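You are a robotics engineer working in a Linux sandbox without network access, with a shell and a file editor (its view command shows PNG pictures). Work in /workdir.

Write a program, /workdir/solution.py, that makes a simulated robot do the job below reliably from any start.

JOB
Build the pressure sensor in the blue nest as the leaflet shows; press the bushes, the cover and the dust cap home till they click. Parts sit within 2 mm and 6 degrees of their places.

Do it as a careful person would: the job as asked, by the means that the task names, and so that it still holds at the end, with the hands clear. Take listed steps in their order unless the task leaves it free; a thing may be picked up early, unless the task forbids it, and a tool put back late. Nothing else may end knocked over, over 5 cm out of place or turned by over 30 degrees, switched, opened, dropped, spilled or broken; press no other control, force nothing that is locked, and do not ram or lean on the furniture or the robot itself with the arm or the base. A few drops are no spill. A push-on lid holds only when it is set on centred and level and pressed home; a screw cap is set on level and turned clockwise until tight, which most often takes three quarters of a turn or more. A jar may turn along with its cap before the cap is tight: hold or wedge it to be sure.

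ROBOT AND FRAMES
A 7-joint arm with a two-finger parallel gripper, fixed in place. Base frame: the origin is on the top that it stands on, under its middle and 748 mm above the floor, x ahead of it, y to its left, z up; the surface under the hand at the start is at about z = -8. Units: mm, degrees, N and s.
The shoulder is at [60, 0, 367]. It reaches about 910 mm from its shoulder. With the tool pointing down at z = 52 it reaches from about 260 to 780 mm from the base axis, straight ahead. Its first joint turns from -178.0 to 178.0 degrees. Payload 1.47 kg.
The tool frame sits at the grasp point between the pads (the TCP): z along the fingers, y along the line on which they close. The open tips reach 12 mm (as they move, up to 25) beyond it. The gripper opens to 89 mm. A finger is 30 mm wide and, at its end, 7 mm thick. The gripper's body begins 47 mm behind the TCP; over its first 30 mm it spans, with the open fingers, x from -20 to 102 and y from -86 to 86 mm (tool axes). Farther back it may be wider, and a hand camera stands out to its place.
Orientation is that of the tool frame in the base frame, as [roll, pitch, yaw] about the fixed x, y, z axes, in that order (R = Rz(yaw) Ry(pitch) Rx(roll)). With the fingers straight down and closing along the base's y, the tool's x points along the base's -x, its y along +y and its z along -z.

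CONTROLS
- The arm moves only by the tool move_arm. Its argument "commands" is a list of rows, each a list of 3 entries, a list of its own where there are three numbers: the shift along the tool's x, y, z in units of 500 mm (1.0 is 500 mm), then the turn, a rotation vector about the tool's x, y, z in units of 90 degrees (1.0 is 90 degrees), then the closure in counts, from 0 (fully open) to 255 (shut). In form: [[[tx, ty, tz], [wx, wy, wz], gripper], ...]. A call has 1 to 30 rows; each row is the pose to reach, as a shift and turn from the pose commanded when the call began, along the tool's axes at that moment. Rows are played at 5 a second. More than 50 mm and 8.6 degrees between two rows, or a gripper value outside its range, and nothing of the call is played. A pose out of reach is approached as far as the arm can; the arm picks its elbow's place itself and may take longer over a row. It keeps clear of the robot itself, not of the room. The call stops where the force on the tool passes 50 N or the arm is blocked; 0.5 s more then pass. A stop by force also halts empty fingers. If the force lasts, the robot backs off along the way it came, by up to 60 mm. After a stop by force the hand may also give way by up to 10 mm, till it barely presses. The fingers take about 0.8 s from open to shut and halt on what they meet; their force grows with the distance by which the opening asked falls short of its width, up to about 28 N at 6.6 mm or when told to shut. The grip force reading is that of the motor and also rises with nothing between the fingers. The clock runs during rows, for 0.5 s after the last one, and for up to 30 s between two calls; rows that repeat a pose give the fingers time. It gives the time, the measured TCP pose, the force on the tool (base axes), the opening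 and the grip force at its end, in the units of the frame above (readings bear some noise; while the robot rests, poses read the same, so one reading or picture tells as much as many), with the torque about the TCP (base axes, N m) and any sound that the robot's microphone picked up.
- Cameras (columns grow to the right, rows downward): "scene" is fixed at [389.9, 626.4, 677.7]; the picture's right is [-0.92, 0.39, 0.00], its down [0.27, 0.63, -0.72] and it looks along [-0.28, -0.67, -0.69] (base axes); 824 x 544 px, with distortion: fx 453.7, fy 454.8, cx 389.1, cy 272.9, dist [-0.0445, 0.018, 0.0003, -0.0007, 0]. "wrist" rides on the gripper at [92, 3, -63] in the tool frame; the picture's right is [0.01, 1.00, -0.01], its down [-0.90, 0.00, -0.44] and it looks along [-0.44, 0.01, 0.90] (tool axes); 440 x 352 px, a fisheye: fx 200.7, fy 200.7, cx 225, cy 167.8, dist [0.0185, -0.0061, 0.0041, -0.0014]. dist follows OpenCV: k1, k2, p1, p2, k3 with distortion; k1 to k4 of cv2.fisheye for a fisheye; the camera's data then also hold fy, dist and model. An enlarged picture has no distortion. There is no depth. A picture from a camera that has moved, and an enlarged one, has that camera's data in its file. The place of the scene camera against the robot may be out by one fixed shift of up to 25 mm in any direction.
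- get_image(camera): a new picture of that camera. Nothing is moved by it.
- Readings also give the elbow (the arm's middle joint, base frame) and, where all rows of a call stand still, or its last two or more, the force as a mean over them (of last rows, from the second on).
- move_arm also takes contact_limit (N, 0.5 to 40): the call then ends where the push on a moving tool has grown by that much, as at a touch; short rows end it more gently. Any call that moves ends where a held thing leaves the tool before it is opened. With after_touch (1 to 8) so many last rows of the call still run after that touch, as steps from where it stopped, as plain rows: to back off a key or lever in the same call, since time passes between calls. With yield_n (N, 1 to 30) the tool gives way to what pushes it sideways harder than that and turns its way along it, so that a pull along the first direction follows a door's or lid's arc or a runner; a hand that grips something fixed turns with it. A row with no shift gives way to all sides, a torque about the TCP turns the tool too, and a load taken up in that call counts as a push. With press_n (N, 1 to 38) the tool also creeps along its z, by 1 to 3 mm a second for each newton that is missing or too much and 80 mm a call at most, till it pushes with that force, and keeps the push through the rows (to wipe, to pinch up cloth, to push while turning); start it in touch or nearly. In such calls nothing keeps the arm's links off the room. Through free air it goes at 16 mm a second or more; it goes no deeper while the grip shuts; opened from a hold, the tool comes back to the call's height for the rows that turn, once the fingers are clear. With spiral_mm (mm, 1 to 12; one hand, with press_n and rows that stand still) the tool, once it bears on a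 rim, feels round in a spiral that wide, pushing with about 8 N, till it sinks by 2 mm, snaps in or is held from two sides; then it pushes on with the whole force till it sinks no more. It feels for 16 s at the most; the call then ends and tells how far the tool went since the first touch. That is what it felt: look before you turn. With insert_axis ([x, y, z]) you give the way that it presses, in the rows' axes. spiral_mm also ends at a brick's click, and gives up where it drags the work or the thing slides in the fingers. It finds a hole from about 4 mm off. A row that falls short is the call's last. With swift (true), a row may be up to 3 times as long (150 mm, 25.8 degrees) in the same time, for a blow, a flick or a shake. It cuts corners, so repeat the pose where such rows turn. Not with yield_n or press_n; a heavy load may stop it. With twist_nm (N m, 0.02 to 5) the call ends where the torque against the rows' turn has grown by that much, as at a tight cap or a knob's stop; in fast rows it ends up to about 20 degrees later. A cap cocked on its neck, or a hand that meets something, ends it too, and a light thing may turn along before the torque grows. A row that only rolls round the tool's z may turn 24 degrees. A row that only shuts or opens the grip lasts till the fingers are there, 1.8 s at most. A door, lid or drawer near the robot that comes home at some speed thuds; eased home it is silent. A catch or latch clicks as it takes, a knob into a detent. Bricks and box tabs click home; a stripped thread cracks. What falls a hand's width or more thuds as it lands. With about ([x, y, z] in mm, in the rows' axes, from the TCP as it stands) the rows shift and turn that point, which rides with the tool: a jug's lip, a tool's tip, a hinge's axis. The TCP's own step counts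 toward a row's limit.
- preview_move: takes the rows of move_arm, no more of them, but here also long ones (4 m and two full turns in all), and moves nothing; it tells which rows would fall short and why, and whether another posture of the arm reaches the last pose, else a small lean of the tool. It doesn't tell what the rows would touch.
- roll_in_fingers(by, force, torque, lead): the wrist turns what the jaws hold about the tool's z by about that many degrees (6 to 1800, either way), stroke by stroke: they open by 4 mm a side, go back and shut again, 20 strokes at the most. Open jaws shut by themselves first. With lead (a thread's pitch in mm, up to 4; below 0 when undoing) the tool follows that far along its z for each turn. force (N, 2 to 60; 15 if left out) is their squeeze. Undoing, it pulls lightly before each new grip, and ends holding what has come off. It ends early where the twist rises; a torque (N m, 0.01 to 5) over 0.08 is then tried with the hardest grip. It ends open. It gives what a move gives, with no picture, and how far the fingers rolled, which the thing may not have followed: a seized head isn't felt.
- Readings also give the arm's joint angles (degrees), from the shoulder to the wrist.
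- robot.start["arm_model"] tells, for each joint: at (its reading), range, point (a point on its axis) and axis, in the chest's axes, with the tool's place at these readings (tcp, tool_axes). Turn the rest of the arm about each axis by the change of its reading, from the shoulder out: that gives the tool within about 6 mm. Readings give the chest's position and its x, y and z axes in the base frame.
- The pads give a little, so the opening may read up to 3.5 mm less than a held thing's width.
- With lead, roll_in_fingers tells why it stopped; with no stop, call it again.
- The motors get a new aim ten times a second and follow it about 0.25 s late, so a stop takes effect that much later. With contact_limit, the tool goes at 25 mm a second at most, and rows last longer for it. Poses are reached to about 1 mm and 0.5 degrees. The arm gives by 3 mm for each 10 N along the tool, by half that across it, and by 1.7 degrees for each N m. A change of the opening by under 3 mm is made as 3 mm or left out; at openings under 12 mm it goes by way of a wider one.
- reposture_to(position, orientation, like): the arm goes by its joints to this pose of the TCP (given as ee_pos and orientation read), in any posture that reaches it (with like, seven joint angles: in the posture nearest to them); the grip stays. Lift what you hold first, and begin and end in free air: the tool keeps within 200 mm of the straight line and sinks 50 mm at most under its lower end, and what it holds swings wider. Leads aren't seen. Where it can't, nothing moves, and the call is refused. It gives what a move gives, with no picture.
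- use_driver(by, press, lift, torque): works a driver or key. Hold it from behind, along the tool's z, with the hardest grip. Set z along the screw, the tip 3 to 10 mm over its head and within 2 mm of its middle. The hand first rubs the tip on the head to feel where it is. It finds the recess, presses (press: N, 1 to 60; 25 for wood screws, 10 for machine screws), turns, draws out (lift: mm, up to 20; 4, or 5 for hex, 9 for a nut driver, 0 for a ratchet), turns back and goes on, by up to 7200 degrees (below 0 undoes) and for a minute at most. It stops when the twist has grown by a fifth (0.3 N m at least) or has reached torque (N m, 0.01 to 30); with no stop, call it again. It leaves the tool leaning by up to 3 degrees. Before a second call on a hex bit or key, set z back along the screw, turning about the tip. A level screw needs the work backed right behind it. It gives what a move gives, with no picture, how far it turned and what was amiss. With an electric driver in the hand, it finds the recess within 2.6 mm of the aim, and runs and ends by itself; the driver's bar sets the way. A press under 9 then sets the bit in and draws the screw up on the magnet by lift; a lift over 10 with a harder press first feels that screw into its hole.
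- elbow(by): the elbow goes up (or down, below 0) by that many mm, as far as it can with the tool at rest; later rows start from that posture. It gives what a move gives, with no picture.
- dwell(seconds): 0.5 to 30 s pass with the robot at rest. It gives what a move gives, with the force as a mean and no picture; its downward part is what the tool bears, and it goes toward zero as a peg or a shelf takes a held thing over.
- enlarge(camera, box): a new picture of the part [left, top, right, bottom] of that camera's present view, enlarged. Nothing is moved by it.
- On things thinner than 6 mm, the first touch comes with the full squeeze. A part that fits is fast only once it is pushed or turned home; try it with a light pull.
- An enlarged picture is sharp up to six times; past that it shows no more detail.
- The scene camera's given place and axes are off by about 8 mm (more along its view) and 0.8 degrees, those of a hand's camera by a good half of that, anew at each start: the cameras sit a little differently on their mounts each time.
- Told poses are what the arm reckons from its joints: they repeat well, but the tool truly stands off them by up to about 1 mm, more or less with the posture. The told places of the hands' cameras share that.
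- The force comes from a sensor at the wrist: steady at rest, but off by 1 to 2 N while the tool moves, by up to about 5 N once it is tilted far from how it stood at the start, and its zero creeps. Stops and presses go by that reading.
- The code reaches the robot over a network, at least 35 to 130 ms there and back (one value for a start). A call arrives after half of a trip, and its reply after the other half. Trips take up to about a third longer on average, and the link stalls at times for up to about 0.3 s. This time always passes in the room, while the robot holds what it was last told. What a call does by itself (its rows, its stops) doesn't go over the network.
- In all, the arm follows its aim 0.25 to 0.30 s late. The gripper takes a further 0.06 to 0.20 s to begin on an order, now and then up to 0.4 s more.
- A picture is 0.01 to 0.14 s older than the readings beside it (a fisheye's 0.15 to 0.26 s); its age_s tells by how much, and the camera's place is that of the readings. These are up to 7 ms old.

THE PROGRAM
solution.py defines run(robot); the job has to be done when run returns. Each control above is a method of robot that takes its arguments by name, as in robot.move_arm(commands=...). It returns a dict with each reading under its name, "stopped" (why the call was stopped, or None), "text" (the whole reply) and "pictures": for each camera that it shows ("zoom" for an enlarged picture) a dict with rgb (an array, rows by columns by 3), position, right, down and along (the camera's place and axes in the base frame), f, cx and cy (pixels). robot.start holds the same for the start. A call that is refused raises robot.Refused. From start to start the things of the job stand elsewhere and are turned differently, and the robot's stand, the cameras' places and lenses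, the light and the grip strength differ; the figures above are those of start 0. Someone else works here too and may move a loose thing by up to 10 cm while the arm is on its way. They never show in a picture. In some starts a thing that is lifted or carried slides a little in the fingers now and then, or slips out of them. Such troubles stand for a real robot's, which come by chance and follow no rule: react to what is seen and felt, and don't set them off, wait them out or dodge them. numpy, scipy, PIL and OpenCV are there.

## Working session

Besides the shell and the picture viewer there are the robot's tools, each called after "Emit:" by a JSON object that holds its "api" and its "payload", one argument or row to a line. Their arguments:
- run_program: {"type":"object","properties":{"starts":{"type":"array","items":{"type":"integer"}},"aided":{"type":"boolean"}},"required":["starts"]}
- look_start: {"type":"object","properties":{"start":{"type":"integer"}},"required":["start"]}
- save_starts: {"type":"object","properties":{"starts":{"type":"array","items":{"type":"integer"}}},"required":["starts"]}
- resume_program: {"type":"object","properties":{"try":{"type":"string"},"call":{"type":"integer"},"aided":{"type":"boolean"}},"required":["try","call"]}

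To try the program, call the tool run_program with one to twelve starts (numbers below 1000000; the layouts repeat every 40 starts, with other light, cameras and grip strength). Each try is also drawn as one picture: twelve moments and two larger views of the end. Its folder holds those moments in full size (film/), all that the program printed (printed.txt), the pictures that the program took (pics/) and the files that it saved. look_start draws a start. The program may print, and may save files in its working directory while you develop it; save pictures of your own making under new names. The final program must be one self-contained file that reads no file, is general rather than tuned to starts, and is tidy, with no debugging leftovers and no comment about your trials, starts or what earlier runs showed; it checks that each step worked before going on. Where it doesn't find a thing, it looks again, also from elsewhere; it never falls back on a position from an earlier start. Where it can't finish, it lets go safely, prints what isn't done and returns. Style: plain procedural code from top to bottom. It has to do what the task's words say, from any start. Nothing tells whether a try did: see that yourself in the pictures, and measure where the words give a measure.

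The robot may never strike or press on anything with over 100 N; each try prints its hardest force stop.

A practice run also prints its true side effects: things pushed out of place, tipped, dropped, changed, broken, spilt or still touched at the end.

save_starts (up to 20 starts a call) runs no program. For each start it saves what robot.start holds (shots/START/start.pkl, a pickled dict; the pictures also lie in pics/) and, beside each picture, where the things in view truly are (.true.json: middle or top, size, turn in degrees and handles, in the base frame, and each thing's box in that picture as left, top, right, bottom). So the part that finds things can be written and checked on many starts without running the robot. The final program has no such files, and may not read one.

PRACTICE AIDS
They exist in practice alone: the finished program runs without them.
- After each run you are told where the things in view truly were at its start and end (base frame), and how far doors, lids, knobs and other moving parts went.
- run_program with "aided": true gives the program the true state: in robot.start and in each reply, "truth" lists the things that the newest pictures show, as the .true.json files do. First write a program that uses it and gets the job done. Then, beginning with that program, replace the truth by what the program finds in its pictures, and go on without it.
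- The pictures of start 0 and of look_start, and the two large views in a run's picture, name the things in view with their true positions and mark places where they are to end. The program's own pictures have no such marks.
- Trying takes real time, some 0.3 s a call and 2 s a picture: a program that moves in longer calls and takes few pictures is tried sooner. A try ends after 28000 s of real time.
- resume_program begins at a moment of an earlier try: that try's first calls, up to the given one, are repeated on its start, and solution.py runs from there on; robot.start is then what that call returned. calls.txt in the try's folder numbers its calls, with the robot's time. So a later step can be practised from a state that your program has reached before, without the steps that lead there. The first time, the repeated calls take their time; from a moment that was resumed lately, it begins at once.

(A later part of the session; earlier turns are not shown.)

```bash
cd /workdir && cat src/p2_motion.py src/p3_vision.py
```

```text
# ---------------------------------------------------------------- the arm

def forward(joints):
    """The tool's pose at these joint angles, and a point on and the direction of each axis."""
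    arm = S["arm"]
    pose = frame(S["reply"]["chest position"])
    points, axes = [], []
    for axis, point, angle in zip(arm["axis"], arm["point"], np.subtract(joints, arm["at"])):
        points.append(moved(pose, point))
        axes.append(pose[:3, :3] @ axis)
        link = frame(turn=np.multiply(axis, angle))
        link[:3, 3] = point - link[:3, :3] @ point
        pose = pose @ link
    tool = frame(arm["tcp"])
    tool[:3, :3] = np.transpose(arm["tool_axes"])
    return pose @ tool, np.array(points), np.array(axes)


def posture(pose):
    """Joint angles with the elbow up that reach the pose with some room to spare, or None."""
    flange = moved(pose, (0, 0, -247)) - SHOULDER - UP * 367
    if not 150 < norm(flange) < 724:
        return None
    side = bearing(flange)
    joints = np.array([side, 20, 0, 125, 0, 35, wrapped(side - bearing(pose[:3, 1]) - 90)])
    low, high = np.transpose(S["arm"]["range"]) + [[2], [-2]]
    low[3] = 33
    ease = np.array([1, 1, 0.25, 1, 1, 1, 1])
    for _ in range(30):
        tool, points, axes = forward(joints)
        error = np.r_[pose[:3, 3] - tool[:3, 3], 200 * np.radians(turn_of(pose @ inv(tool)))]
        if norm(error) < 0.3:
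            return joints if abs(joints[2]) < 45 else None
        jacobian = np.vstack([np.cross(axes, tool[:3, 3] - points).T, 200 * axes.T]) * ease
        change = np.degrees(ease * (jacobian.T @ np.linalg.solve(jacobian @ jacobian.T + 25 * np.eye(6), error)))
        joints = np.clip(joints + change * min(1, 20 / abs(change).max()), low, high)
    return None


def note(reply):
    S["reply"] = reply
    S["tool"] = frame(reply["ee_pos"], Rotation.from_euler("xyz", reply["orientation"], degrees=True)
                      .as_rotvec(degrees=True))
    S["width"] = reply["gripper_width"]
    S["clicked"] = S.get("clicked") or any(word in str(reply.get("heard")) for word in ("snap", "click"))


def play(poses, **guards):
    """Plays poses as rows and keeps track of the commanded pose.  True if nothing stopped them."""
    rows = []
    for pose in poses:
        step = inv(S["aim"]) @ pose
        rows.append([(step[:3, 3] / 500).tolist(), (turn_of(step) / 90).tolist(), S["closure"]])
    begin = S["aim"][:3, 3]
    note(S["robot"].move_arm(commands=rows, **guards))
    stopped = S["reply"]["stopped"]
    S["aim"] = poses[-1].copy()
    if stopped and "row's line" in stopped:
        line = S["aim"][:3, 3] - begin
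        S["aim"][:3, 3] = begin + line * ((S["tool"][:3, 3] - begin) @ line) / max(line @ line, 1e-9)
    elif stopped:
        S["aim"] = S["tool"].copy()
    elif "press_n" in guards:
        S["aim"][2, 3] = S["tool"][2, 3] - 0.3 * guards["press_n"]
    return not stopped


def glide(goal, step=20.0, **guards):
    """Moves the tool along a straight line, by step mm a row."""
    begin = S["aim"]
    way = inv(begin) @ goal
    count = int(max(norm(way[:3, 3]) / step, norm(turn_of(way)) / 6)) + 1
    poses = [begin @ frame(way[:3, 3] * i / count, turn_of(way) * i / count) for i in range(1, count + 1)]
    return all(play(poses[i:i + 29] + [poses[i:i + 29][-1]], **guards) for i in range(0, count, 29))


def open_to(width):
    closure = int(np.clip(round((WIDE - width) / 0.3485), 0, 255))
    if closure != S["closure"]:
        S["closure"] = closure
        play([S["aim"]] * 2)


def surroundings(*but):
    """Everything known to stand about, as pairs of shape and pose."""
    return [(S["shapes"][kind_of(name)], pose) for name, pose in S["at"].items() if name not in but]


def kind_of(name):
    return name.split()[0]


def moving_points():
    """The hand and what it holds, in the tool frame."""
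    points = hand_points(S["width"])[::3]
    if S["held"]:
        points = np.vstack([points, moved(S["grasp"], S["shapes"][kind_of(S["held"])]["corners"])])
    return points


def room_at(pose, points):
    """The free room round points that ride with the tool."""
    points = moved(pose, points)
    return min(clearance(points, surroundings()), points[:, 2].min() - S["table"] - 12)


def swing_is_free(begin, end, points):
    """Whether the arm gets from one posture to the other with room all the way."""
    count = int(abs(end - begin).max() / 2.5) + 2
    poses = [forward(joints)[0] for joints in np.linspace(begin, end, count)]
    need = min(14, room_at(poses[0], points) - 1, room_at(poses[-1], points) - 1)
    return all(room_at(pose, points) >= need for pose in poses[1:-1])


def swing(goal, joints):
    try:
        note(S["robot"].reposture_to(
            position=goal[:3, 3].tolist(), like=joints.tolist(),
            orientation=Rotation.from_matrix(goal[:3, :3]).as_euler("xyz", degrees=True).tolist()))
    except S["robot"].Refused:
        return False
    arrived = not S["reply"]["stopped"] and norm(S["tool"][:3, 3] - goal[:3, 3]) < 5
    S["aim"] = (goal if arrived else S["tool"]).copy()
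    return arrived


def aloft(pose, height):
    """A pose within reach at that height, as straight over the given one as can be, with its posture."""
    point = pose[:3, 3]
    for margin in range(0, 300, 25):
        above = pose.copy()
        above[:3, 3] = polar(np.clip(radius_of(point), 120 + margin, 850 - margin), bearing(point - SHOULDER),
                             max(point[2], height))
        joints = posture(above)
        if joints is not None:
            return above, joints
    side = bearing(point - SHOULDER)
    above = tool_frame(polar(400, side, max(point[2], height)), side)
    return above, posture(above)


def travel(goal):
    """Takes the hand through free air to the goal, no higher than it has to.  True if it got there."""
    joints = posture(goal)
    if joints is None:
        return False
    points = moving_points()
    for height in (0, 100, 150, 230, 380):
        stops = [aloft(pose, height) for pose in (S["aim"], goal) if pose[2, 3] < height - 5] + [(goal, joints)]
        postures = [np.array(S["reply"]["joint angles"])] + [stop[1] for stop in stops]
        if all(swing_is_free(a, b, points) for a, b in zip(postures, postures[1:])):
            return all(swing(*stop) for stop in stops)
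    return False


# ---------------------------------------------------------------- pictures

def camera_of(picture):
    """The camera's pose as the robot tells it."""
    axes = np.column_stack([picture["right"], picture["down"], picture["along"]])
    return frame(picture["position"], Rotation.from_matrix(axes).as_rotvec(degrees=True))


def eye_of(picture):
    """The camera's pose with the measured error of its mount taken out."""
    return picture["told"] @ S["mount"]


def through_lens(lens, points):
    """Pixels of points in the camera's frame."""
    if lens.get("model") != "fisheye":
        return points[..., :2] / np.maximum(points[..., 2:], 1) * lens["f"] + (lens["cx"], lens["cy"])
    off = np.maximum(norm(points[..., :2], axis=-1, keepdims=True), 1e-9)
    angle = np.arctan2(off, points[..., 2:])
    bent = np.minimum(angle, 1.4) ** 2
    angle = angle * (1 + sum(k * bent ** (i + 1) for i, k in enumerate(lens["dist"])))
    return points[..., :2] / off * angle * (lens["f"], lens["fy"]) + (lens["cx"], lens["cy"])


def pixels_of(picture, points):
    return through_lens(picture, moved(inv(eye_of(picture)), points))


def sampled(image, pixels):
    return cv2.remap(image, pixels.astype(np.float32), None, cv2.INTER_LINEAR, borderMode=cv2.BORDER_REPLICATE)


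def snap(point=None, radius=0.0):
    """A picture from the hand's camera: its whole view, or enlarged on a ball round a point."""
    if point is None:
        reply = S["robot"].get_image(camera="wrist")
    else:
        seen = moved(inv(S["tool"] @ S["camera"] @ S["mount"]), point)
        size = np.array(S["lens"]["rgb"].shape[1::-1])
        half = int(np.clip(S["lens"]["f"] * np.arctan(radius / norm(seen)), 20, size[1] / 2))
        u, v = np.clip(through_lens(S["lens"], seen), half, size - half).astype(int).tolist()
        reply = S["robot"].enlarge(camera="wrist", box=[u - half, v - half, u + half, v + half])
    picture = dict(reply["pictures"]["wrist" if point is None else "zoom"])
    picture.update(told=camera_of(picture), hand=(hand_shape(S["width"]), S["tool"]))
    picture["smooth"] = cv2.GaussianBlur((picture["rgb"].astype(np.float32) / 255) ** 1.4, (0, 0), 0.8)
    return picture


def stand_over(point, distance, turned=0.0, tilted=0.0):
    """Brings the camera that far from the point, where it sees it past the open fingers."""
    sight = moved(frame(turn=(0, -14, 0)), UP) * distance + (S["camera"] @ S["mount"])[:3, 3]
    points = moving_points()
    options = itertools.product((0, 30, -30, 60, -60, 90, -90, 130, -130), (0, 10, -10, 20, -20, 30, 40, 50))
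    for turn, tilt in sorted(options, key=lambda option: abs(option[0]) + 2 * abs(option[1])):
        pose = tool_frame(point, bearing(point - SHOULDER) + turned + turn, tilted + tilt) @ frame(-sight)
        eye = (pose @ S["camera"])[:3, 3]
        tall = [(S["shapes"][name], S["at"][name]) for name in ("robot", "leaflet") if name in S["at"]]
        if room_at(pose, points) > 16 and not hidden(np.array([point]), eye, tall)[0] and travel(pose):
            play([pose])
            return True
    return False


def top_view(picture, middle, half, step):
    """The picture as laid flat on the level of the middle: its colours, their places, and which are in view."""
    ticks = np.arange(-half, half, step)
    places = np.stack(np.meshgrid(ticks, ticks, 0.0), -1)[:, :, 0] + middle
    pixels = pixels_of(picture, places)
    inside = ((pixels > 0) & (pixels < np.array(picture["rgb"].shape[1::-1]) - 1)).all(-1)
    return sampled(picture["rgb"], pixels).astype(np.float32), places, inside


def outline(picture, form, pose, others=(), step=4.0):
    """Points on the edges of a shape that the picture can show: in its frame, as pixels, and their normals."""
    points, normals = [], []
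    for number, corners in enumerate(form["solids"] + form["loops"]):
        pixels = pixels_of(picture, moved(pose, corners))
        order = np.arange(len(corners))
        if number < len(form["solids"]):
            order = cv2.convexHull(pixels.astype(np.float32), returnPoints=False).ravel()
        after = np.roll(order, -1)
        edges = pixels[after] - pixels[order]
        lengths = norm(edges, axis=1)
        ends = np.r_[0, np.cumsum(lengths)]
        along = np.arange(step / 2, min(ends[-1], 5000), step)
        i = np.searchsorted(ends, along) - 1
        share = ((along - ends[i]) / lengths[i])[:, None]
        points.append(corners[order[i]] * (1 - share) + corners[after[i]] * share)
        normals.append(edges[i, ::-1] * (1, -1) / lengths[i, None])
    points, normals = np.vstack(points), np.vstack(normals)
    places = moved(pose, points)
    pixels = pixels_of(picture, places)
    seen = ((pixels > 4) & (pixels < np.array(picture["rgb"].shape[1::-1]) - 5)).all(1)
    seen &= ~hidden(places, eye_of(picture)[:3, 3], [(form, pose)] + list(others))
    return points[seen], pixels[seen], normals[seen]


def nearest_edges(picture, pixels, normals, reach):
    """How far along each normal the likeliest edge lies, and whether there is one."""
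    ticks = np.arange(-reach - 1, reach + 1.01, 0.5)
    lines = pixels[:, None] + normals[:, None] * ticks[:, None]
    across = normals[:, None, ::-1] * (1, -1)
    profile = sum(sampled(picture["smooth"], lines + across * side) for side in (-1.5, 0, 1.5)) / 3
    slope = 0.36 * norm(profile[:, 2:] - profile[:, :-2], axis=2) / (profile.mean((1, 2))[:, None] + 0.005) ** 0.64
    before, here, after, ticks = slope[:, :-2], slope[:, 1:-1], slope[:, 2:], ticks[2:-2]
    merit = ((here >= after) & (here > before)) * np.sqrt(here) * np.exp(-1.4 * (ticks / reach) ** 2)
    best = (np.arange(len(pixels)), merit.argmax(1))
    bend = np.minimum(before[best] - 2 * here[best] + after[best], -1e-9)
    return ticks[best[1]] + 0.25 * (before[best] - after[best]) / bend, (merit[best] > 0) & (here[best] > 0.012)


def adjust(views, spread, reaches):
    """Finds the small unknowns, of that spread, which lay shapes on the edges in pictures.

    A view is a picture, a shape, a function from the unknowns to its pose, and what may hide it.
    """
    spread = np.array(spread, float)
    unknowns = np.zeros(len(spread))
    for reach in reaches:
        slopes, misses = [np.zeros((0, len(spread)))], [np.zeros(0)]
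        for picture, form, place, others in views:
            points, pixels, normals = outline(picture, form, place(unknowns), others)
            if len(points) > 5:
                miss, found = nearest_edges(picture, pixels, normals, reach)
                nudged = [pixels_of(picture, moved(place(unknowns + 0.001 * nudge), points)) - pixels
                          for nudge in np.diag(spread)]
                slopes.append(1000 * (np.array(nudged) * normals).sum(2).T[found])
                misses.append(miss[found])
        slopes, misses = np.vstack(slopes), np.concatenate(misses)
        change = np.zeros(len(spread))
        for _ in range(12):
            weighted = slopes.T * 0.5 / (1 + ((slopes @ change - misses) / (0.25 * reach)) ** 2)
            change = np.linalg.solve(weighted @ slopes + np.eye(len(spread)), weighted @ misses - unknowns / spread)
        unknowns = unknowns + change * spread
    return unknowns


def edge_field(image, blur):
    """For each pixel the doubled direction across the edge there, of length up to 1 for a clear one."""
    dx, dy = (cv2.Sobel(image ** 0.36, cv2.CV_32F, i, 1 - i, scale=0.125) for i in (1, 0))
    xx, yy, xy = (cv2.GaussianBlur(product.sum(2), (0, 0), blur) for product in (dx * dx, dy * dy, dx * dy))
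    floor = 2 * np.median(xx + yy) + 0.008 ** 2
    return np.dstack([xx - yy, 2 * xy]) / (xx + yy + floor)[..., None]


def doubled(normals):
    return np.column_stack([normals[:, 0] ** 2 - normals[:, 1] ** 2, 2 * normals[:, 0] * normals[:, 1]])


def likeness(picture, form, pose, others=()):
    """The share of a shape's edges that the picture bears out."""
    _, pixels, normals = outline(picture, form, pose, [picture["hand"]] + list(others))
    if len(pixels) < 12:
        return 0.0
    if "field" not in picture:
        picture["field"] = edge_field(picture["smooth"], 0.8)
    miss, found = nearest_edges(picture, pixels, normals, 3)
    aligned = (sampled(picture["field"], pixels[None])[0] * doubled(normals)).sum(1) > 0.5
    return float(np.mean(found & aligned & (abs(miss) < 1.5)))


def refine(picture, form, pose, spread, others=(), reaches=(6, 4, 3, 2)):
    """The pose nearby that fits the picture; spread is for its shifts and turns along the base's axes."""
    def place(unknowns):
        return frame(pose[:3, 3] + unknowns[:3], unknowns[3:]) @ frame(-pose[:3, 3]) @ pose
    return place(adjust([(picture, form, place, [picture["hand"]] + list(others))], spread, reaches))


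def match(picture, form, guesses, reach, spread, others=(), keep=5):
    """Slides each guessed pose by up to reach mm on its level; gives the likeness and pose of the best fit."""
    eye = eye_of(picture)
    pixel = moved(inv(eye) @ guesses[0], form["middle"])[2] / picture["f"]
    shrink = min(1.0, pixel / min(form["size"] / 64, 1.0))
    span = int(reach / pixel * shrink) + 1
    small = cv2.resize(picture["smooth"], None, fx=shrink, fy=shrink, interpolation=cv2.INTER_AREA)
    field = np.pad(edge_field(small, 0.8), ((span, span + 1), (span, span + 1), (0, 0)))
    windows = np.lib.stride_tricks.sliding_window_view(field, (2 * span + 1, 2 * span + 1), (0, 1))
    ranked = []
    for guess in guesses:
        _, pixels, normals = outline(picture, form, guess, [picture["hand"]] + list(others), 2.5 / shrink)
        if len(pixels) > 12:
            u, v = ((pixels + 0.5) * shrink).astype(int).T
            score = np.tensordot(doubled(normals).astype(np.float32), windows[v, u], 2) / (len(pixels) + 10)
            shift = (np.array(np.unravel_index(score.argmax(), score.shape))[::-1] - span) / shrink
            middle = moved(guess, form["middle"])
            ray = eye[:3, :3] @ np.r_[pixels_of(picture, middle) + shift - (picture["cx"], picture["cy"]), picture["f"]]
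            there = eye[:3, 3] + ray * (middle[2] - eye[2, 3]) / ray[2]
            ranked.append((score.max(), frame(there - middle) @ guess))
    ranked.sort(key=lambda entry: -entry[0])
    fits = [refine(picture, form, pose, spread, others, (2 + 2 / shrink, 2 + 1 / shrink, 3, 2))
            for _, pose in ranked[:keep]]
    return max([(likeness(picture, form, pose, others), pose) for pose in fits] + [(0.0, guesses[0])],
               key=lambda entry: entry[0])
```

```bash
cd /workdir && cat src/p4_survey.py src/p5_find.py
```

```text
# ---------------------------------------------------------------- the bench

def blueness(colours):
    return (colours[..., 2] - colours[..., 0]) / (colours[..., 2] + colours[..., 0] + 20.0)


def nest_in(picture, middle, half):
    """Where a nest of nominal size would stand to look as it does in the picture, or None."""
    step = half / 200
    colours, places, inside = top_view(picture, middle, half, step)
    blue = blueness(colours)
    mask = (blue > np.median(blue[inside & (colours.min(2) > 90)]) + 0.17) & inside
    eye = eye_of(picture)[:3, 3]
    best = (0.45, None)
    for contour in cv2.findContours(mask.astype(np.uint8), cv2.RETR_EXTERNAL, cv2.CHAIN_APPROX_NONE)[0]:
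        (u, v), sides, angle = cv2.minAreaRect(contour)
        ratios = np.sort(sides) * step / (128, 160)
        if (abs(ratios - 1.03) < 0.22).all():
            centre = eye + (places[int(v), int(u)] - eye) / ratios.mean()
            for yaw in np.array([0, 180]) + angle + 90 * (sides[0] < sides[1]):
                view = picture if half < 200 else snap(centre, 120)
                pose = refine(view, S["shapes"]["nest"], frame(centre, (0, 0, yaw)), (9, 9, 20, 0.5, 0.5, 4),
                              reaches=(16, 12, 8, 6, 4, 3, 2))
                best = max(best, (likeness(view, S["shapes"]["nest"], pose), pose), key=lambda entry: entry[0])
    return best[1]


def find_nest():
    """Looks down on the bench from one side after another till the nest shows."""
    for radius, side in itertools.product((330, 480), (10, 55, -40, 95, -85)):
        pose = tool_frame(polar(radius, side, 340), side)
        if travel(pose):
            play([pose])
            picture = snap()
            nest = nest_in(picture, polar(radius + 50, side, 8), 450)
            if nest is not None:
                eye = eye_of(picture)[:3, 3]
                nest[:3, 3] = eye + (nest[:3, 3] - eye) * (eye[2] - 8) / (eye[2] - nest[2, 3])
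                S["at"]["nest"] = frame(nest[:3, 3], (0, 0, bearing(nest[:3, 0])))
                return True
    return False


def find_leaflet():
    """Finds the leaflet's easel behind the nest by its three dark blue pictures, to keep clear of it."""
    nest = S["at"]["nest"]
    S["at"]["leaflet"] = nest @ frame((0, 330, -12))
    poses = np.array([nest @ frame((x, y, -12), (0, 0, yaw))
                      for x in range(-240, 241, 8) for y in range(250, 491, 8) for yaw in range(-21, 22, 3)])
    face = frame((0, -97, 0), (63.7, 0, 0))
    plates = np.array([(-147, 231, 0), (49, 52, 0), (150, 52, 0)])[:, None]
    for x, tilt in ((0, 60), (-120, 50), (120, 50)):
        point = moved(nest, (x, 270, 130))
        if stand_over(point, 400, wrapped(bearing(nest[:3, 1]) - bearing(point - SHOULDER)), tilt):
            picture = snap()
            blue = blueness(picture["rgb"].astype(np.float32))
            blue = cv2.GaussianBlur(np.clip(blue - np.median(blue), 0.1, 0.3), (0, 0), 1.5)
            contrast = 0
            for sign, size in ((1, (33, 20, 0)), (-1, (50, 40, 0))):
                probes = moved(face, plates + circle(0, 0, 1, 0)[::2] * size).reshape(-1, 3)
                pixels = pixels_of(picture, probes @ poses[:, :3, :3].swapaxes(1, 2) + poses[:, None, :3, 3])
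                contrast += sign * sampled(blue, pixels).reshape(-1, 3, 16).mean(2)
            score = contrast.mean(1) + contrast.min(1)
            if score.max() > 0.09:
                S["at"]["leaflet"] = poses[score.argmax()]
                return True
    return False


def fit_mount(pictures):
    """Finds the camera's mount, the nest's pose and the parts' scale from views of the nest."""
    nest, form, marks = S["at"]["nest"], S["shapes"]["nest"], rectangle(-60, 60, -60, 60, 0)
    sights = [(picture, nest_in(picture, nest[:3, 3], 160)) for picture in pictures]
    sights = [(picture, seen) for picture, seen in sights if seen is not None]
    if len(sights) < 4:
        return False

    def nest_pose(x):
        return nest @ frame(x[6:9], (0, 0, x[9]))

    def misses(x):
        return np.ravel([moved(p["told"] @ frame(x[:3], x[3:6]), moved(inv(p["told"]) @ seen, marks) * (1 + x[10]))
                         - moved(nest_pose(x), marks * (1 + x[10])) for p, seen in sights])

    def as_told(told, change):
        x = rough + change
        return told @ inv(frame(x[:3], x[3:6])) @ inv(told) @ nest_pose(x) @ np.diag([1 + x[10]] * 3 + [1])

    rough = least_squares(misses, np.zeros(11), loss="soft_l1").x
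    views = [(p, form, functools.partial(as_told, p["told"]), [p["hand"]]) for p, _ in sights]
    fine = rough + adjust(views, [3] * 3 + [1] * 3 + [3] * 3 + [1, 0.02], (6, 4, 3, 2, 2))
    S.update(mount=frame(fine[:3], fine[3:6]), scale=1 + fine[10], shapes=draw_shapes(1 + fine[10]))
    S["at"]["nest"] = nest_pose(fine)
    print("CAL", (fine - rough).round(2), fine.round(3), [round(likeness(p, S["shapes"]["nest"], S["at"]["nest"]), 2) for p, _ in sights])  # DEV
    return all(likeness(p, S["shapes"]["nest"], S["at"]["nest"]) > 0.4 for p, _ in sights)


def calibrate():
    """Looks at the nest from several sides, then ties the heights seen to the fingertips by a touch on it."""
    middle = S["at"]["nest"][:3, 3]
    S.update(mount=np.eye(4), shapes=draw_shapes(1.0))
    views = ((230, 0, 35), (340, 0, 0), (230, -90, 0), (230, 90, 0), (190, 0, 0))
    if not fit_mount([snap(middle, 125) for view in views if stand_over(middle, *view)]):
        return False
    middle = S["at"]["nest"][:3, 3]
    S["table"] = middle[2] - 12 * S["scale"]
    touch = tool_frame(middle + UP * fingertip(0), bearing(middle - SHOULDER))
    open_to(0)
    if not travel(raised(touch, 25)) or not glide(raised(touch, 5)) or glide(raised(touch, -6), 1, contact_limit=2.5):
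        return False
    play([S["aim"]] * 6, press_n=4)
    error = S["tool"][2, 3] - touch[2, 3]
    print("TOUCH", round(error, 2))  # DEV
    glide(raised(touch, 40))
    S["mount"] = inv(S["camera"]) @ frame(-UP * error) @ S["camera"] @ S["mount"]
    S["at"]["nest"] = raised(S["at"]["nest"], error)
    S["table"] += error
    return True


def begin(robot):
    S.clear()
    S.update(robot=robot, arm=robot.start["arm_model"], lens=robot.start["pictures"]["wrist"], mount=np.eye(4),
             shapes=draw_shapes(1.0), at={"robot": np.eye(4)}, table=0.0, held=None, closure=None, snapped=set())
    note(robot.start)
    S["aim"] = S["tool"].copy()
    S["camera"] = inv(S["tool"]) @ camera_of(S["lens"])
    open_to(WIDE)


# ---------------------------------------------------------------- finding the parts

def shape_of(name):
    return S["shapes"][kind_of(name)]


def middle_of(name):
    return moved(S["at"][name], shape_of(name)["middle"])


def level_at(point):
    """The height of the bench, the tray or the nest under a point."""
    for name, half, top in (("tray", (125, 70), 8), ("nest", (80, 64), 0)):
        if name in S["at"] and (abs(moved(inv(S["at"][name]), point)[:2]) < np.multiply(half, S["scale"])).all():
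            return S["at"][name][2, 3] + top * S["scale"]
    return S["table"]


def resting(kind, attitude, point, level):
    """The pose of a part in that attitude which rests on the level with its middle over the point."""
    form, turn = S["shapes"][kind], frame(turn=turn_of(attitude))
    x, y, _ = point - moved(turn, form["middle"])
    return frame((x, y, level - moved(turn, form["corners"])[:, 2].min())) @ turn


def grown(mask, size):
    return cv2.dilate(mask.astype(np.uint8), np.ones((size, size), np.uint8)) > 0


def blots_in(picture, middle, half):
    """Coloured and dark patches that may be parts, each as a place and the kinds that it may be."""
    colours, places, inside = top_view(picture, np.r_[middle[:2], S["table"] + 12], half, 2.0)
    eye = eye_of(picture)[:3, 3]

    def behind(things):
        mask = hidden(places[::2, ::2].reshape(-1, 3), eye, things).reshape(inside[::2, ::2].shape)
        mask = cv2.resize(mask.astype(np.uint8), inside.shape[::-1], interpolation=cv2.INTER_NEAREST)
        return grown(mask, 9)

    inside &= ~behind([picture["hand"]] + [(shape_of(name), S["at"][name]) for name in ("robot", "leaflet")])
    if inside.sum() < 500:
        return []
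    nest = behind([(shape_of("nest"), raised(S["at"]["nest"], 8))])
    colours = cv2.GaussianBlur(colours / np.median(colours[inside & ~nest], 0), (0, 0), 0.7)
    hue, saturation, value = cv2.split(cv2.cvtColor(colours, cv2.COLOR_RGB2HSV))
    blots = []
    for centre, least, join in ((128, 0.25, 4), (218, 0.33, 6), (28, 0.33, 2)):
        mask = inside & (saturation > least) & (abs(wrapped(hue - centre)) < 48) & ~(nest & (centre == 218))
        count, labels = cv2.connectedComponents(grown(mask, join).astype(np.uint8))
        for blot in (mask & (labels == label) for label in range(1, count)):
            if 18 < blot.sum() < 1200:
                tint = centre + np.median(wrapped(hue[blot] - centre))
                kinds = [kind for kind in HUES if abs(tint - HUES[kind]) < (20 if centre < 90 else 45)]
                points = places[blot]
                ends = np.array_split(points[points[:, points.std(0).argmax()].argsort()], 2)
                pair = centre < 90 and np.ptp(points, axis=0).max() > 36
                blots += [(part.mean(0), kinds) for part in (ends if pair else [points])]
    plain = inside & ~nest & ~grown(saturation > 0.33, 3)
    light = np.log(np.minimum(value, 1.15) + 0.03)
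    dark = cv2.morphologyEx(light * plain, cv2.MORPH_BLACKHAT, np.ones((51, 51), np.uint8))
    rough = cv2.morphologyEx(light, cv2.MORPH_GRADIENT, np.ones((3, 3), np.uint8))
    dark, rough = (cv2.GaussianBlur(np.minimum(layer, 0.5) * plain, (0, 0), 13) for layer in (dark, rough))
    peaks = (dark == cv2.dilate(dark, np.ones((25, 25), np.uint8))) & (dark > 0.14) & (rough > 0.075)
    return blots + [(place, ["housing", "cover"]) for place in places[peaks]]


def recognise(picture, kind, point, reach, leans, others):
    """The likeness and pose of a part of this kind that rests near the point, leaning in one of these ways."""
    level = S["table"] + 15 * S["scale"] if kind in STANDS and "tray" not in S["at"] else level_at(point)
    guesses = [resting(kind, spin(yaw) @ frame(turn=turn), point, level)
               for turn in leans for yaw in range(0, 360 if any(turn) else max(PERIODS[kind], 1), 6)]
    return match(picture, S["shapes"][kind], guesses, reach, (3, 3, 5, 0.3, 0.3, 4), others)


def search(point):
    """Looks over the bench round a point and notes the parts that were not known there."""
    point = polar(np.clip(radius_of(point), 260, 720), np.clip(bearing(point - SHOULDER), -100, 105), S["table"])
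    if not stand_over(point, 400):
        return
    for place, kinds in blots_in(snap(point, 230), point, 320):
        wanted = [name for name in STEPS if name not in S["at"] and name != S["held"] and kind_of(name) in kinds]
        known = [name for name in S["at"] if kind_of(name) in kinds]
        if wanted and all(norm((middle_of(name) - place)[:2]) > 0.5 * shape_of(name)["size"] + 4 for name in known):
            reach = 35 if "housing" in kinds else 20
            picture = snap(place, reach + 0.5 * max(shape_of(kind)["size"] for kind in kinds))
            fits = {kind: recognise(picture, kind, place, reach, [(0, 0, 0)], []) for kind in kinds}
            kind = max(kinds, key=lambda kind: fits[kind][0])
            names = [name for name in wanted if kind_of(name) == kind]
            if names and fits[kind][0] > 0.6 and all(norm(S["at"][n][:3, 3] - fits[kind][1][:3, 3]) > 12 for n in known):
                S["at"][names[0]] = fits[kind][1]
            else:  # DEV
                print("   blot", place.round(), {k: round(v[0], 2) for k, v in fits.items()})  # DEV


def find_tray():
    """Finds the kitting tray from the soft parts that it holds."""
    guesses = []
    for a, b in itertools.combinations([name for name in STANDS if name in S["at"]], 2):
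        turn = spin(bearing(middle_of(b) - middle_of(a)) - bearing(np.subtract(STANDS[b], STANDS[a])))
        x, y, _ = middle_of(a) - moved(turn, STANDS[a]) * S["scale"]
        guesses.append(frame((x, y, S["table"])) @ turn)
    for tilt in (0, 25):
        if guesses and "tray" not in S["at"] and stand_over(guesses[0][:3, 3], 280, 0, tilt):
            share, pose = match(snap(guesses[0][:3, 3], 150), shape_of("tray"), guesses, 5, (3, 3, 0.2, 0.1, 0.1, 3))
            print("TRAY", round(share, 2))  # DEV
            if share > 0.4:
                S["at"]["tray"] = pose


def search_bench(names):
    """Goes over the bench, patch by patch, till these parts are found."""
    patches = ((300, -110), (300, 110), (0, 110), (0, -110), (-280, 40), (-280, -150), (460, 0), (150, 0), (-150, 0),
               (-430, 100), (150, -240), (150, 220), (-150, 220), (460, 220), (460, -220))
    for x, y in patches:
        if any(name not in S["at"] for name in names):
            search(moved(S["at"]["nest"], (x, y, 0)))
    return all(name in S["at"] for name in names)


def neighbours(name):
    """What may hide some of a part."""
    return surroundings(name, "robot", "leaflet", "tray")


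def close_up(name, margin=4):
    return snap(middle_of(name), 0.6 * shape_of(name)["size"] + margin)


def levelled(pose):
    return frame(pose[:3, 3], (0, 0, bearing(pose[:3, 0])))


def fit_upright(picture, form, pose, level, others):
    """Fits an upright part that rests on a known level; its size in the picture has a say in its height."""
    pose = refine(picture, form, levelled(pose), (1, 1, 1, 0.01, 0.01, 1), others, (8, 6, 4, 3, 2))
    if abs(pose[2, 3] - level) > 3:
        return pose
    ray = pose[:3, 3] - eye_of(picture)[:3, 3]
    height = level + np.clip((pose[2, 3] - level) / 2, -0.35, 0.35)
    pose = frame(ray * (height - pose[2, 3]) / ray[2]) @ pose
    return refine(picture, form, pose, (1, 1, 0.001, 0.01, 0.01, 1), others, (4, 3, 2))


def sight(name):
    """Fits a part's pose to a close picture of it.  True if it is there."""
    form, others, picture = shape_of(name), neighbours(name), close_up(name, 6)
    _, pose = match(picture, form, [S["at"][name]], 8, (2, 2, 3, 4, 4, 4), others)
    pose = refine(picture, form, pose, (2, 2, 3, 4, 4, 4), others, (10, 8, 6, 4, 3, 2))
    share = likeness(picture, form, pose, others)
    if lean(pose) < 2.5 and norm((pose[:3, 3] - middle_of("nest"))[:2]) > 60:
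        level = min(level_at(pose[:3, 3]), S["table"] + 15 * S["scale"], key=lambda z: abs(z - pose[2, 3]))
        pose = fit_upright(picture, form, pose, level, others)
    if not PERIODS[kind_of(name)]:
        pose = pose @ spin(-turn_of(inv(S["at"][name]) @ pose)[2])
    S["at"][name] = pose
    report(name, [picture], share)  # DEV
    return share > 0.5


def locate(name):
    """Finds a part: where it was last seen, else round that spot, else anywhere on the bench."""
    for _ in range(3):
        if name in S["at"]:
            pose, point = S["at"][name], middle_of(name)
            for view in ((0, -15), (50, 5)):
                S["at"][name] = pose
                if stand_over(point, 170, *view) and sight(name):
                    return True
            del S["at"][name]
            search(point)
        if not search_bench([name]):
            break
    return False
```

```bash
cd /workdir && cat src/p6_hand.py dev/harness.py dev/sh.py
```

```text
# ---------------------------------------------------------------- planning

def seats_of(name, heading=None):
    """The poses in which a part is home; a round one is turned as the heading says, or every way."""
    parent, place, _, _ = STEPS[name]
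    seat = S["at"][parent] @ frame(np.multiply(place, S["scale"]))
    period = PERIODS[kind_of(name)]
    if not period and heading is not None:
        return [seat @ spin(heading - bearing(seat[:3, 0]))]
    return [seat @ spin(turn) for turn in range(0, 360, period or 15)]


def misfit(name):
    """How far a part is from home: sideways, in height, and in degrees."""
    pose = S["at"][name]
    off = min((inv(seat) @ pose for seat in seats_of(name, bearing(pose[:3, 0]))), key=lambda o: norm(turn_of(o)))
    return norm(off[:2, 3]), off[2, 3], norm(turn_of(off))


def awkwardness(tool, opening, things, rise=35):
    """What it costs to bring the open hand down to this pose, or infinity where it cannot be done."""
    points = moved(raised(tool, 2), hand_points(opening))
    if points[:, 2].min() < S["table"] + 0.3:
        return np.inf
    room = clearance(points, things, 6)
    if room < 0.8 or posture(tool) is None or posture(raised(tool, rise)) is None:
        return np.inf
    if clearance(points, [(shape_of(name), S["at"][name]) for name in ("robot", "leaflet")]) < 15:
        return np.inf
    return abs(wrapped(bearing(tool[:3, 1]) + 90 - bearing(tool[:3, 3] - SHOULDER))) / 45 + 4 / room


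def holds_on(name, tilts):
    """Ways to grip a part where it lies, the handiest first: cost, the part's pose in the tool, width, opening."""
    holds, things = [], surroundings()
    for rank, (spot, depth, width, headings) in enumerate(GRIPS[kind_of(name)]):
        spot, depth, width = (np.multiply(value, S["scale"]) for value in (spot, depth, width))
        for heading, tilt in itertools.product(headings, tilts):
            axes = S["at"][name] @ tool_frame(spot, heading, tilt)
            if abs(axes[2, 1]) < 0.45 and axes[2, 2] < -0.4:
                corner = np.clip(30 * axes[2, 0], -12, 12) * bool(tilt)
                tool = axes @ frame((corner, 0, depth - fingertip(width)))
                for gap in (11, 6):
                    cost = awkwardness(tool, max(width + gap, 12.5), things) + 10 / gap + rank // 2 + rank / 10
                    if cost < np.inf:
                        holds.append((cost + (1 + axes[2, 2]) * 20, inv(tool) @ S["at"][name], width, max(width + gap, 12.5)))
                        break
    return sorted(holds, key=lambda hold: hold[0])


def best_seat(name, grasp, width):
    """The cost and pose of the seat that is handiest for a part held like this."""
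    let_go = STEPS[name][3] * S["scale"] + 0.7 * (name == "gasket")
    things = surroundings(name)
    return min(((awkwardness(raised(seat @ inv(grasp), let_go), max(width + 6, 12.5), things, 60), seat)
                for seat in seats_of(name)), key=lambda option: option[0])


def free_spots(name):
    """Places on the bench with room for a part and the fingers, the nearest first."""
    spots = [moved(S["at"]["nest"], (x, y, 0)) for x in range(-360, 481, 30) for y in range(-210, 211, 30)]
    spots = [np.r_[spot[:2], S["table"]] for spot in spots if 330 < radius_of(spot) < 580 and abs(bearing(spot)) < 80]
    reach = 0.5 * shape_of(name)["size"] + 35
    disc = np.vstack([circle(0, 0, radius, 1) for radius in np.arange(reach, 0, -9)])
    things = surroundings(name)
    spots = [spot for spot in spots if clearance(spot + disc, things, 6) > 5]
    return sorted(spots, key=lambda spot: norm(spot - middle_of(name)))[:12:2]


def plan_for(name):
    """A hold on the part, and where to set it down for a new grip; no such place if it can go straight home."""
    if lean(S["at"][name]) < 30:
        options = [(hold[0] + best_seat(name, *hold[1:3])[0], hold) for hold in holds_on(name, (0,))[:8]]
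        cost, hold = min(options + [(np.inf, None)], key=lambda option: option[0])
        if cost < np.inf:
            return hold, None
    holds, things = holds_on(name, range(-180, 180, 10)), surroundings(name)
    for hold, spot in itertools.product(holds[:40], free_spots(name)):
        handy = spin(bearing(spot - SHOULDER) - bearing(middle_of("nest") - SHOULDER)) @ S["at"]["nest"]
        for turn in (0, 30, -30, 60, -60, 90, -90, 135, -135, 180):
            place = resting(kind_of(name), spin(turn) @ handy, spot, S["table"])
            if awkwardness(place @ inv(hold[1]), hold[3], things) < np.inf:
                return hold, place
    return None, None


# ---------------------------------------------------------------- handling

def holding():
    """Whether the part is still between the fingers; if not, it is noted as lying under them."""
    if S["held"] and not -3.8 < S["width"] - S["grip width"] < 3.5 or S["held"] and S["width"] < 0.8:
        pose = S["tool"] @ S["grasp"]
        print("LOST", S["held"], S["width"], pose[:3, 3].round())  # DEV
        S["at"][S["held"]] = resting(kind_of(S["held"]), pose, pose[:3, 3], level_at(pose[:3, 3]))
        S["held"] = None
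    return bool(S["held"])


def pick(name, hold):
    """Grips a part and lifts it.  True if it came along."""
    _, grasp, width, opening = hold
    open_to(opening)
    if not travel(raised(S["at"][name] @ inv(grasp), 35 + 30 * (name == "cover"))):
        return False
    play([S["aim"]])
    if not sight(name):
        return False
    tool = S["at"][name] @ inv(grasp)
    play([raised(tool, S["aim"][2, 3] - tool[2, 3])])
    if glide(raised(tool, 5), 4, contact_limit=4):
        glide(tool, 1.2, contact_limit=3)
    if S["tool"][2, 3] - tool[2, 3] < 2.5:
        S["closure"] = 255
        play([S["aim"]] * 4)
        grasp = inv(S["tool"]) @ S["at"].pop(name)
        grasp[1, 3] = hold[1][1, 3]
        S.update({"held": name, "grasp": grasp, "grip width": width})
        print("  grip", round(width, 1), S["width"], (inv(tool) @ S["tool"])[:3, 3].round(1))  # DEV
        if not holding():
            open_to(opening)
    if glide(raised(S["aim"], 12), 4):
        glide(raised(S["aim"], 23), 12)
    return holding()


def let_go():
    """Opens the fingers a little and draws them up and away."""
    S["at"][S["held"]] = S["tool"] @ S["grasp"]
    rise = 35 + 25 * (S["held"] == "cover")
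    S["held"] = None
    open_to(max(S["grip width"] + 6, 12.5))
    glide(raised(S["aim"], 10), 4)
    glide(raised(S["aim"], rise - 10))


def see_held():
    """Fits the held part's pose in the tool to a picture.  Gives its likeness."""
    form, tool, grasp = shape_of(S["held"]), S["tool"], S["grasp"]
    picture = snap(moved(tool @ grasp, form["middle"]), 0.6 * form["size"] + 4)
    pinch = frame((0, 0, fingertip(S["width"]) - 4))

    def place(unknowns):
        return tool @ pinch @ frame(unknowns[:3], unknowns[3:]) @ inv(pinch) @ grasp

    change = adjust([(picture, form, place, [picture["hand"]])], (1, 0.5, 0.3, 0.5, 1, 1), (16, 10, 6, 4, 3, 2))
    share = likeness(picture, form, place(change))
    print("  held", picture["id"], change.round(2), round(share, 2))  # DEV
    if share > 0.35:
        S["grasp"] = inv(tool) @ place(change)
    mark(picture, S["held"], place(change))  # DEV
    return share


def see_seat(name, seat):
    """The seat as it is seen from here, next to the held part."""
    parent = STEPS[name][0]
    form, pose = shape_of(parent), S["at"][parent]
    others = neighbours(parent) + [(shape_of(name), S["tool"] @ S["grasp"])] * bool(S["held"])
    picture = snap(moved(seat, (0, 0, STEPS[name][2])), 0.5 * shape_of(name)["size"] + 32)
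    seen = fit_upright(picture, form, pose, pose[2, 3], others)
    share = likeness(picture, form, seen, others)
    print("  seat", picture["id"], (S["tool"][:3, :3].T @ (seen - pose)[:3, 3]).round(2), turn_of(seen @ inv(pose))[2].round(2), round(share, 2))  # DEV
    mark(picture, parent, seen)  # DEV
    return seen @ inv(pose) @ seat if share > 0.3 else seat


def insert(name):
    """Sets the held part into its seat and lets go.  True if it went in."""
    _, _, slide, high = STEPS[name]
    slide, high = slide * S["scale"], high * S["scale"]
    cost, seat = best_seat(name, S["grasp"], S["grip width"])
    if not travel(raised(seat @ inv(S["grasp"]), slide + 28)) or not holding():
        return False
    see_held()
    glide(raised(seat @ inv(S["grasp"]), slide + 28))
    glide(raised(seat @ inv(S["grasp"]), slide + 4), 5, contact_limit=4)
    for x, y in ((0, 0), (0, 0), (0.8, 0), (-0.8, 0), (0, 0.8), (0, -0.8), (1.6, 0), (-1.6, 0)):
        if not holding():
            return False
        see_held()
        tool = see_seat(name, seat) @ inv(S["grasp"]) @ frame((x, y, 0))
        glide(raised(tool, slide + 2))
        glide(raised(tool, high or -1), 1.2, contact_limit=3)
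        off = inv(tool) @ S["tool"]
        print("  down", (x, y), off[:3, 3].round(2), turn_of(off).round(1), S["reply"]["ft_force"])  # DEV
        goal = max(high + 1.8, slide - 6, min(slide - 2.2, 3))
        if -off[2, 3] > goal and name not in ("gasket", "seal"):
            play([S["aim"]] * 3, press_n=6, spiral_mm=2.5)
            off = inv(tool) @ S["tool"]
            print("  spiral", off[:3, 3].round(2), turn_of(off).round(1), S["reply"]["ft_force"], S["reply"]["stopped"], S["reply"]["text"][-330:].replace("\n", "|"))  # DEV
        if -off[2, 3] < goal:
            let_go()
            S["at"][name] = seat
            return True
        glide(raised(tool, slide + 4), 3)
    return False


def set_down(place):
    """Sets the held part down on the bench."""
    tool = place @ inv(S["grasp"])
    if travel(raised(tool, 35)) and holding():
        see_held()
        tool = place @ inv(S["grasp"])
        if glide(raised(tool, 6), 5, contact_limit=4):
            glide(raised(tool, -2), 1.2, contact_limit=3)
        let_go()


def press(name):
    """Presses a part down with the fingertips, harder and harder till it clicks."""
    kind = kind_of(name)
    height, opening, headings, most = PRESSES[kind]
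    opening *= S["scale"]
    seat = seats_of(name)[0]
    tools = [seat @ tool_frame((0, 0, height * S["scale"] + fingertip(opening)), heading) for heading in headings]
    tool = min(tools, key=lambda tool: awkwardness(tool, opening, surroundings(name)))
    top = moved(S["at"][name], shape_of(name)["corners"])[:, 2].max() - moved(seat, (0, 0, height * S["scale"]))[2]
    open_to(opening)
    if not travel(raised(tool, max(top, STEPS[name][2] * bool(opening)) + 20)):
        return
    if opening:
        glide(raised(tool, max(top, STEPS[name][2]) + 3))
        tool = see_seat(name, seat) @ inv(seat) @ tool
        glide(raised(tool, max(top, STEPS[name][2]) + 2))
    if glide(raised(tool, top + 3), 4, contact_limit=4):
        glide(raised(tool, -3), 1.2, contact_limit=3)
    for force in np.linspace(0, most, 4)[1:] if kind in CLICKING else [most]:
        if not S["clicked"] or kind not in CLICKING:
            play([S["aim"]] * 8, press_n=float(force))
            print("  press", round(force), (inv(tool) @ S["tool"])[:3, 3].round(2), S["reply"]["ft_force"], S["clicked"])  # DEV
    glide(raised(S["aim"], 12), 4)
    glide(raised(tool, 45))


# ---------------------------------------------------------------- the job

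def assemble(name):
    """Does one step of the leaflet, looking after each move at what came of it.  True once the part is home."""
    kind, pressed = kind_of(name), 0
    S["clicked"] = False
    for _ in range(14):
        if not locate(name):
            return False
        aside, above, askew = misfit(name)
        print(name, "misfit", np.round((aside, above, askew), 1), "t", S["reply"]["t"])  # DEV
        if aside < 1.6 and abs(above) < 1.3 and askew < 4 and (S["clicked"] or kind not in CLICKING or pressed > 1):
            S["at"][name] = raised(levelled(S["at"][name]), -above)
            return True
        if aside < 3 and above < STEPS[name][2] + 2 and askew < 25 and pressed < 2:
            press(name)
            pressed += 1
            continue
        hold, place = plan_for(name)
        if hold is None:
            return False
        pressed = 0
        if pick(name, hold):
            S["clicked"] = False
            if place is None:
                insert(name)
            else:
                set_down(place)
        if holding():
            return False
    return False


def build():
    """Does the job.  Gives what kept it from being finished, or None."""
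    if not find_nest():
        return "the nest was not found"
    if not find_leaflet():
        return "the leaflet was not found"
    if not calibrate() and not calibrate():
        return "the nest could not be measured"
    search_bench(STEPS)
    find_tray()
    print("FOUND", [name for name in STEPS if name not in S["at"]], S["reply"]["t"])  # DEV
    for name in STEPS:
        if not assemble(name):
            return "the " + name + " could not be fitted, nor what follows it"
    return None


def run(robot):
    begin(robot)
    trouble = build()
    print("Not done: " + trouble + "." if trouble else "The sensor is built.")


# ======== development harness
import pickle as _pk, time as _tm, traceback as _tb
_LOG=[]; np.set_printoptions(suppress=True,linewidth=220)
_snap=snap
def snap(point=None,radius=0.0):
    import sys
    p=_snap(point,radius)
    q={k:v for k,v in p.items() if k not in('smooth','hand')}
    q.update(tag=sys._getframe(1).f_code.co_name,point=point,radius=radius,tool=S['tool'],width=S['width'],truth=_W.truth,mount=S['mount'],at=dict(S['at']),table=S['table'],scale=S.get('scale'),held=S['held'],grasp=S.get('grasp'),call=_W.n)
    p['id']=len(_LOG); _LOG.append(q); return p
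class _W:
    truth=None; n=0
    def __init__(s,r): s.r=r; s.start=r.start; s.Refused=r.Refused
    def __getattr__(s,k):
        def f(**kw):
            try: o=getattr(s.r,k)(**kw)
            except s.r.Refused as e: print('   REFUSED',k,str(e)[:200],np.round(kw.get('position',0)),np.round(kw.get('like',0))); raise
            _W.n+=1
            if 'truth' in o: _W.truth=o['truth']
            if k in('move_arm','reposture_to'):
                _TR.append('%d %s %s %s %s F%s w%s g%s j%s %s %s %s'%(_W.n,o['t'],k[:3],o['ee_pos'],o['orientation'],o['ft_force'],o['gripper_width'],o['gripper_force'],[round(j) for j in o['joint angles']],{a:b for a,b in kw.items() if a not in('commands','position','like','orientation')} or '',(o['stopped'] or '')[:110],o.get('heard') or ''))
                if o.get('heard') or (o['stopped'] and 'as much as was asked' not in o['stopped']): print('   !',_W.n,o['ee_pos'],o['stopped'],o.get('heard'))
            return o
        return f
_TR=[]
_print=print
def print(*a):
    t=' '.join(map(str,a)); _TR.append('#### '+t)
    if t.startswith(('Not done','The sensor','Traceback','LOST')): _print(t)
_run=run
def run(robot):
    t=_tm.time(); c=_tm.process_time()
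    try: _run(_W(robot))
    except Exception: print(_tb.format_exc())
    finally:
        _pk.dump(dict(pics=_LOG,S={k:v for k,v in S.items() if k not in('robot','shapes')}),open('log.pkl','wb'))
        open('trace.txt','w').write('\n'.join(_TR))
        _print('real %.0f cpu %.0f'%(_tm.time()-t,_tm.process_time()-c))
_NM={'open housing':'housing','flanged bush':'bush','contact block':'block','circuit board':'board','gel ring':'ring','cover gasket':'gasket','stem cover':'cover','stem seal':'seal','dust cap':'cap'}
def mark(p,name,pose): _LOG[p['id']]['fit']=(name,pose)
def report(name,pictures,shares):
    M=S['at'][name]; s=''
    for p in pictures: mark(p,name,M)
    ts=[t for t in _W.truth or [] if _NM.get(t['name'])==kind_of(name)]
    if ts:
        t=min(ts,key=lambda t:norm(t['centre']-M[:3,3])); s='err %s tilt %s'%((middle_of(name)-t['centre']).round(1),t.get('tilt'))
    print('  see',[p['id'] for p in pictures],np.round(shares,2),'lean %.1f'%lean(M),s)
_assemble=assemble
def assemble(name):
    _pk.dump({k:v for k,v in S.items() if k not in('robot','shapes')},open('ck_%s.pkl'%name.replace(' ',''),'wb')); print('== STEP',name,'call',_W.n)
    return _assemble(name)
def restore(robot,run,name):
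    S.update(_pk.load(open('/workdir/runs/%s/ck_%s.pkl'%(run,name.replace(' ','')),'rb'))); S.update(robot=robot,shapes=draw_shapes(S['scale']))
# usage: sh.py run ids... [-k scale] [-n cols] [-raw]
exec(open('/workdir/dev/off.py').read())
a=sys.argv[2:]; k=1; n=4; raw='-raw' in a
if raw: a.remove('-raw')
if '-k' in a: i=a.index('-k'); k=float(a[i+1]); del a[i:i+2]
if '-n' in a: i=a.index('-n'); n=int(a[i+1]); del a[i:i+2]
P=load(runs(sys.argv[1])[0]); ims=[]
for i in a:
    if ':' in i: P=load(runs(i.split(':')[0])[0]); i=i.split(':')[1]
    p=prep(P[int(i)]); th=[]
    if 'fit' in p and not raw: th=[(shape_of(p['fit'][0]),p['fit'][1])]
    oth=[p['hand']]+[(shape_of(n_),M) for n_,M in p['at'].items() if th and n_ not in(p['fit'][0],'tray')]
    ims.append(over(p,th,k,'%s %s c%d'%(i,p['tag'],p['call']),others=oth))
save(ims,min(n,len(ims)))
```

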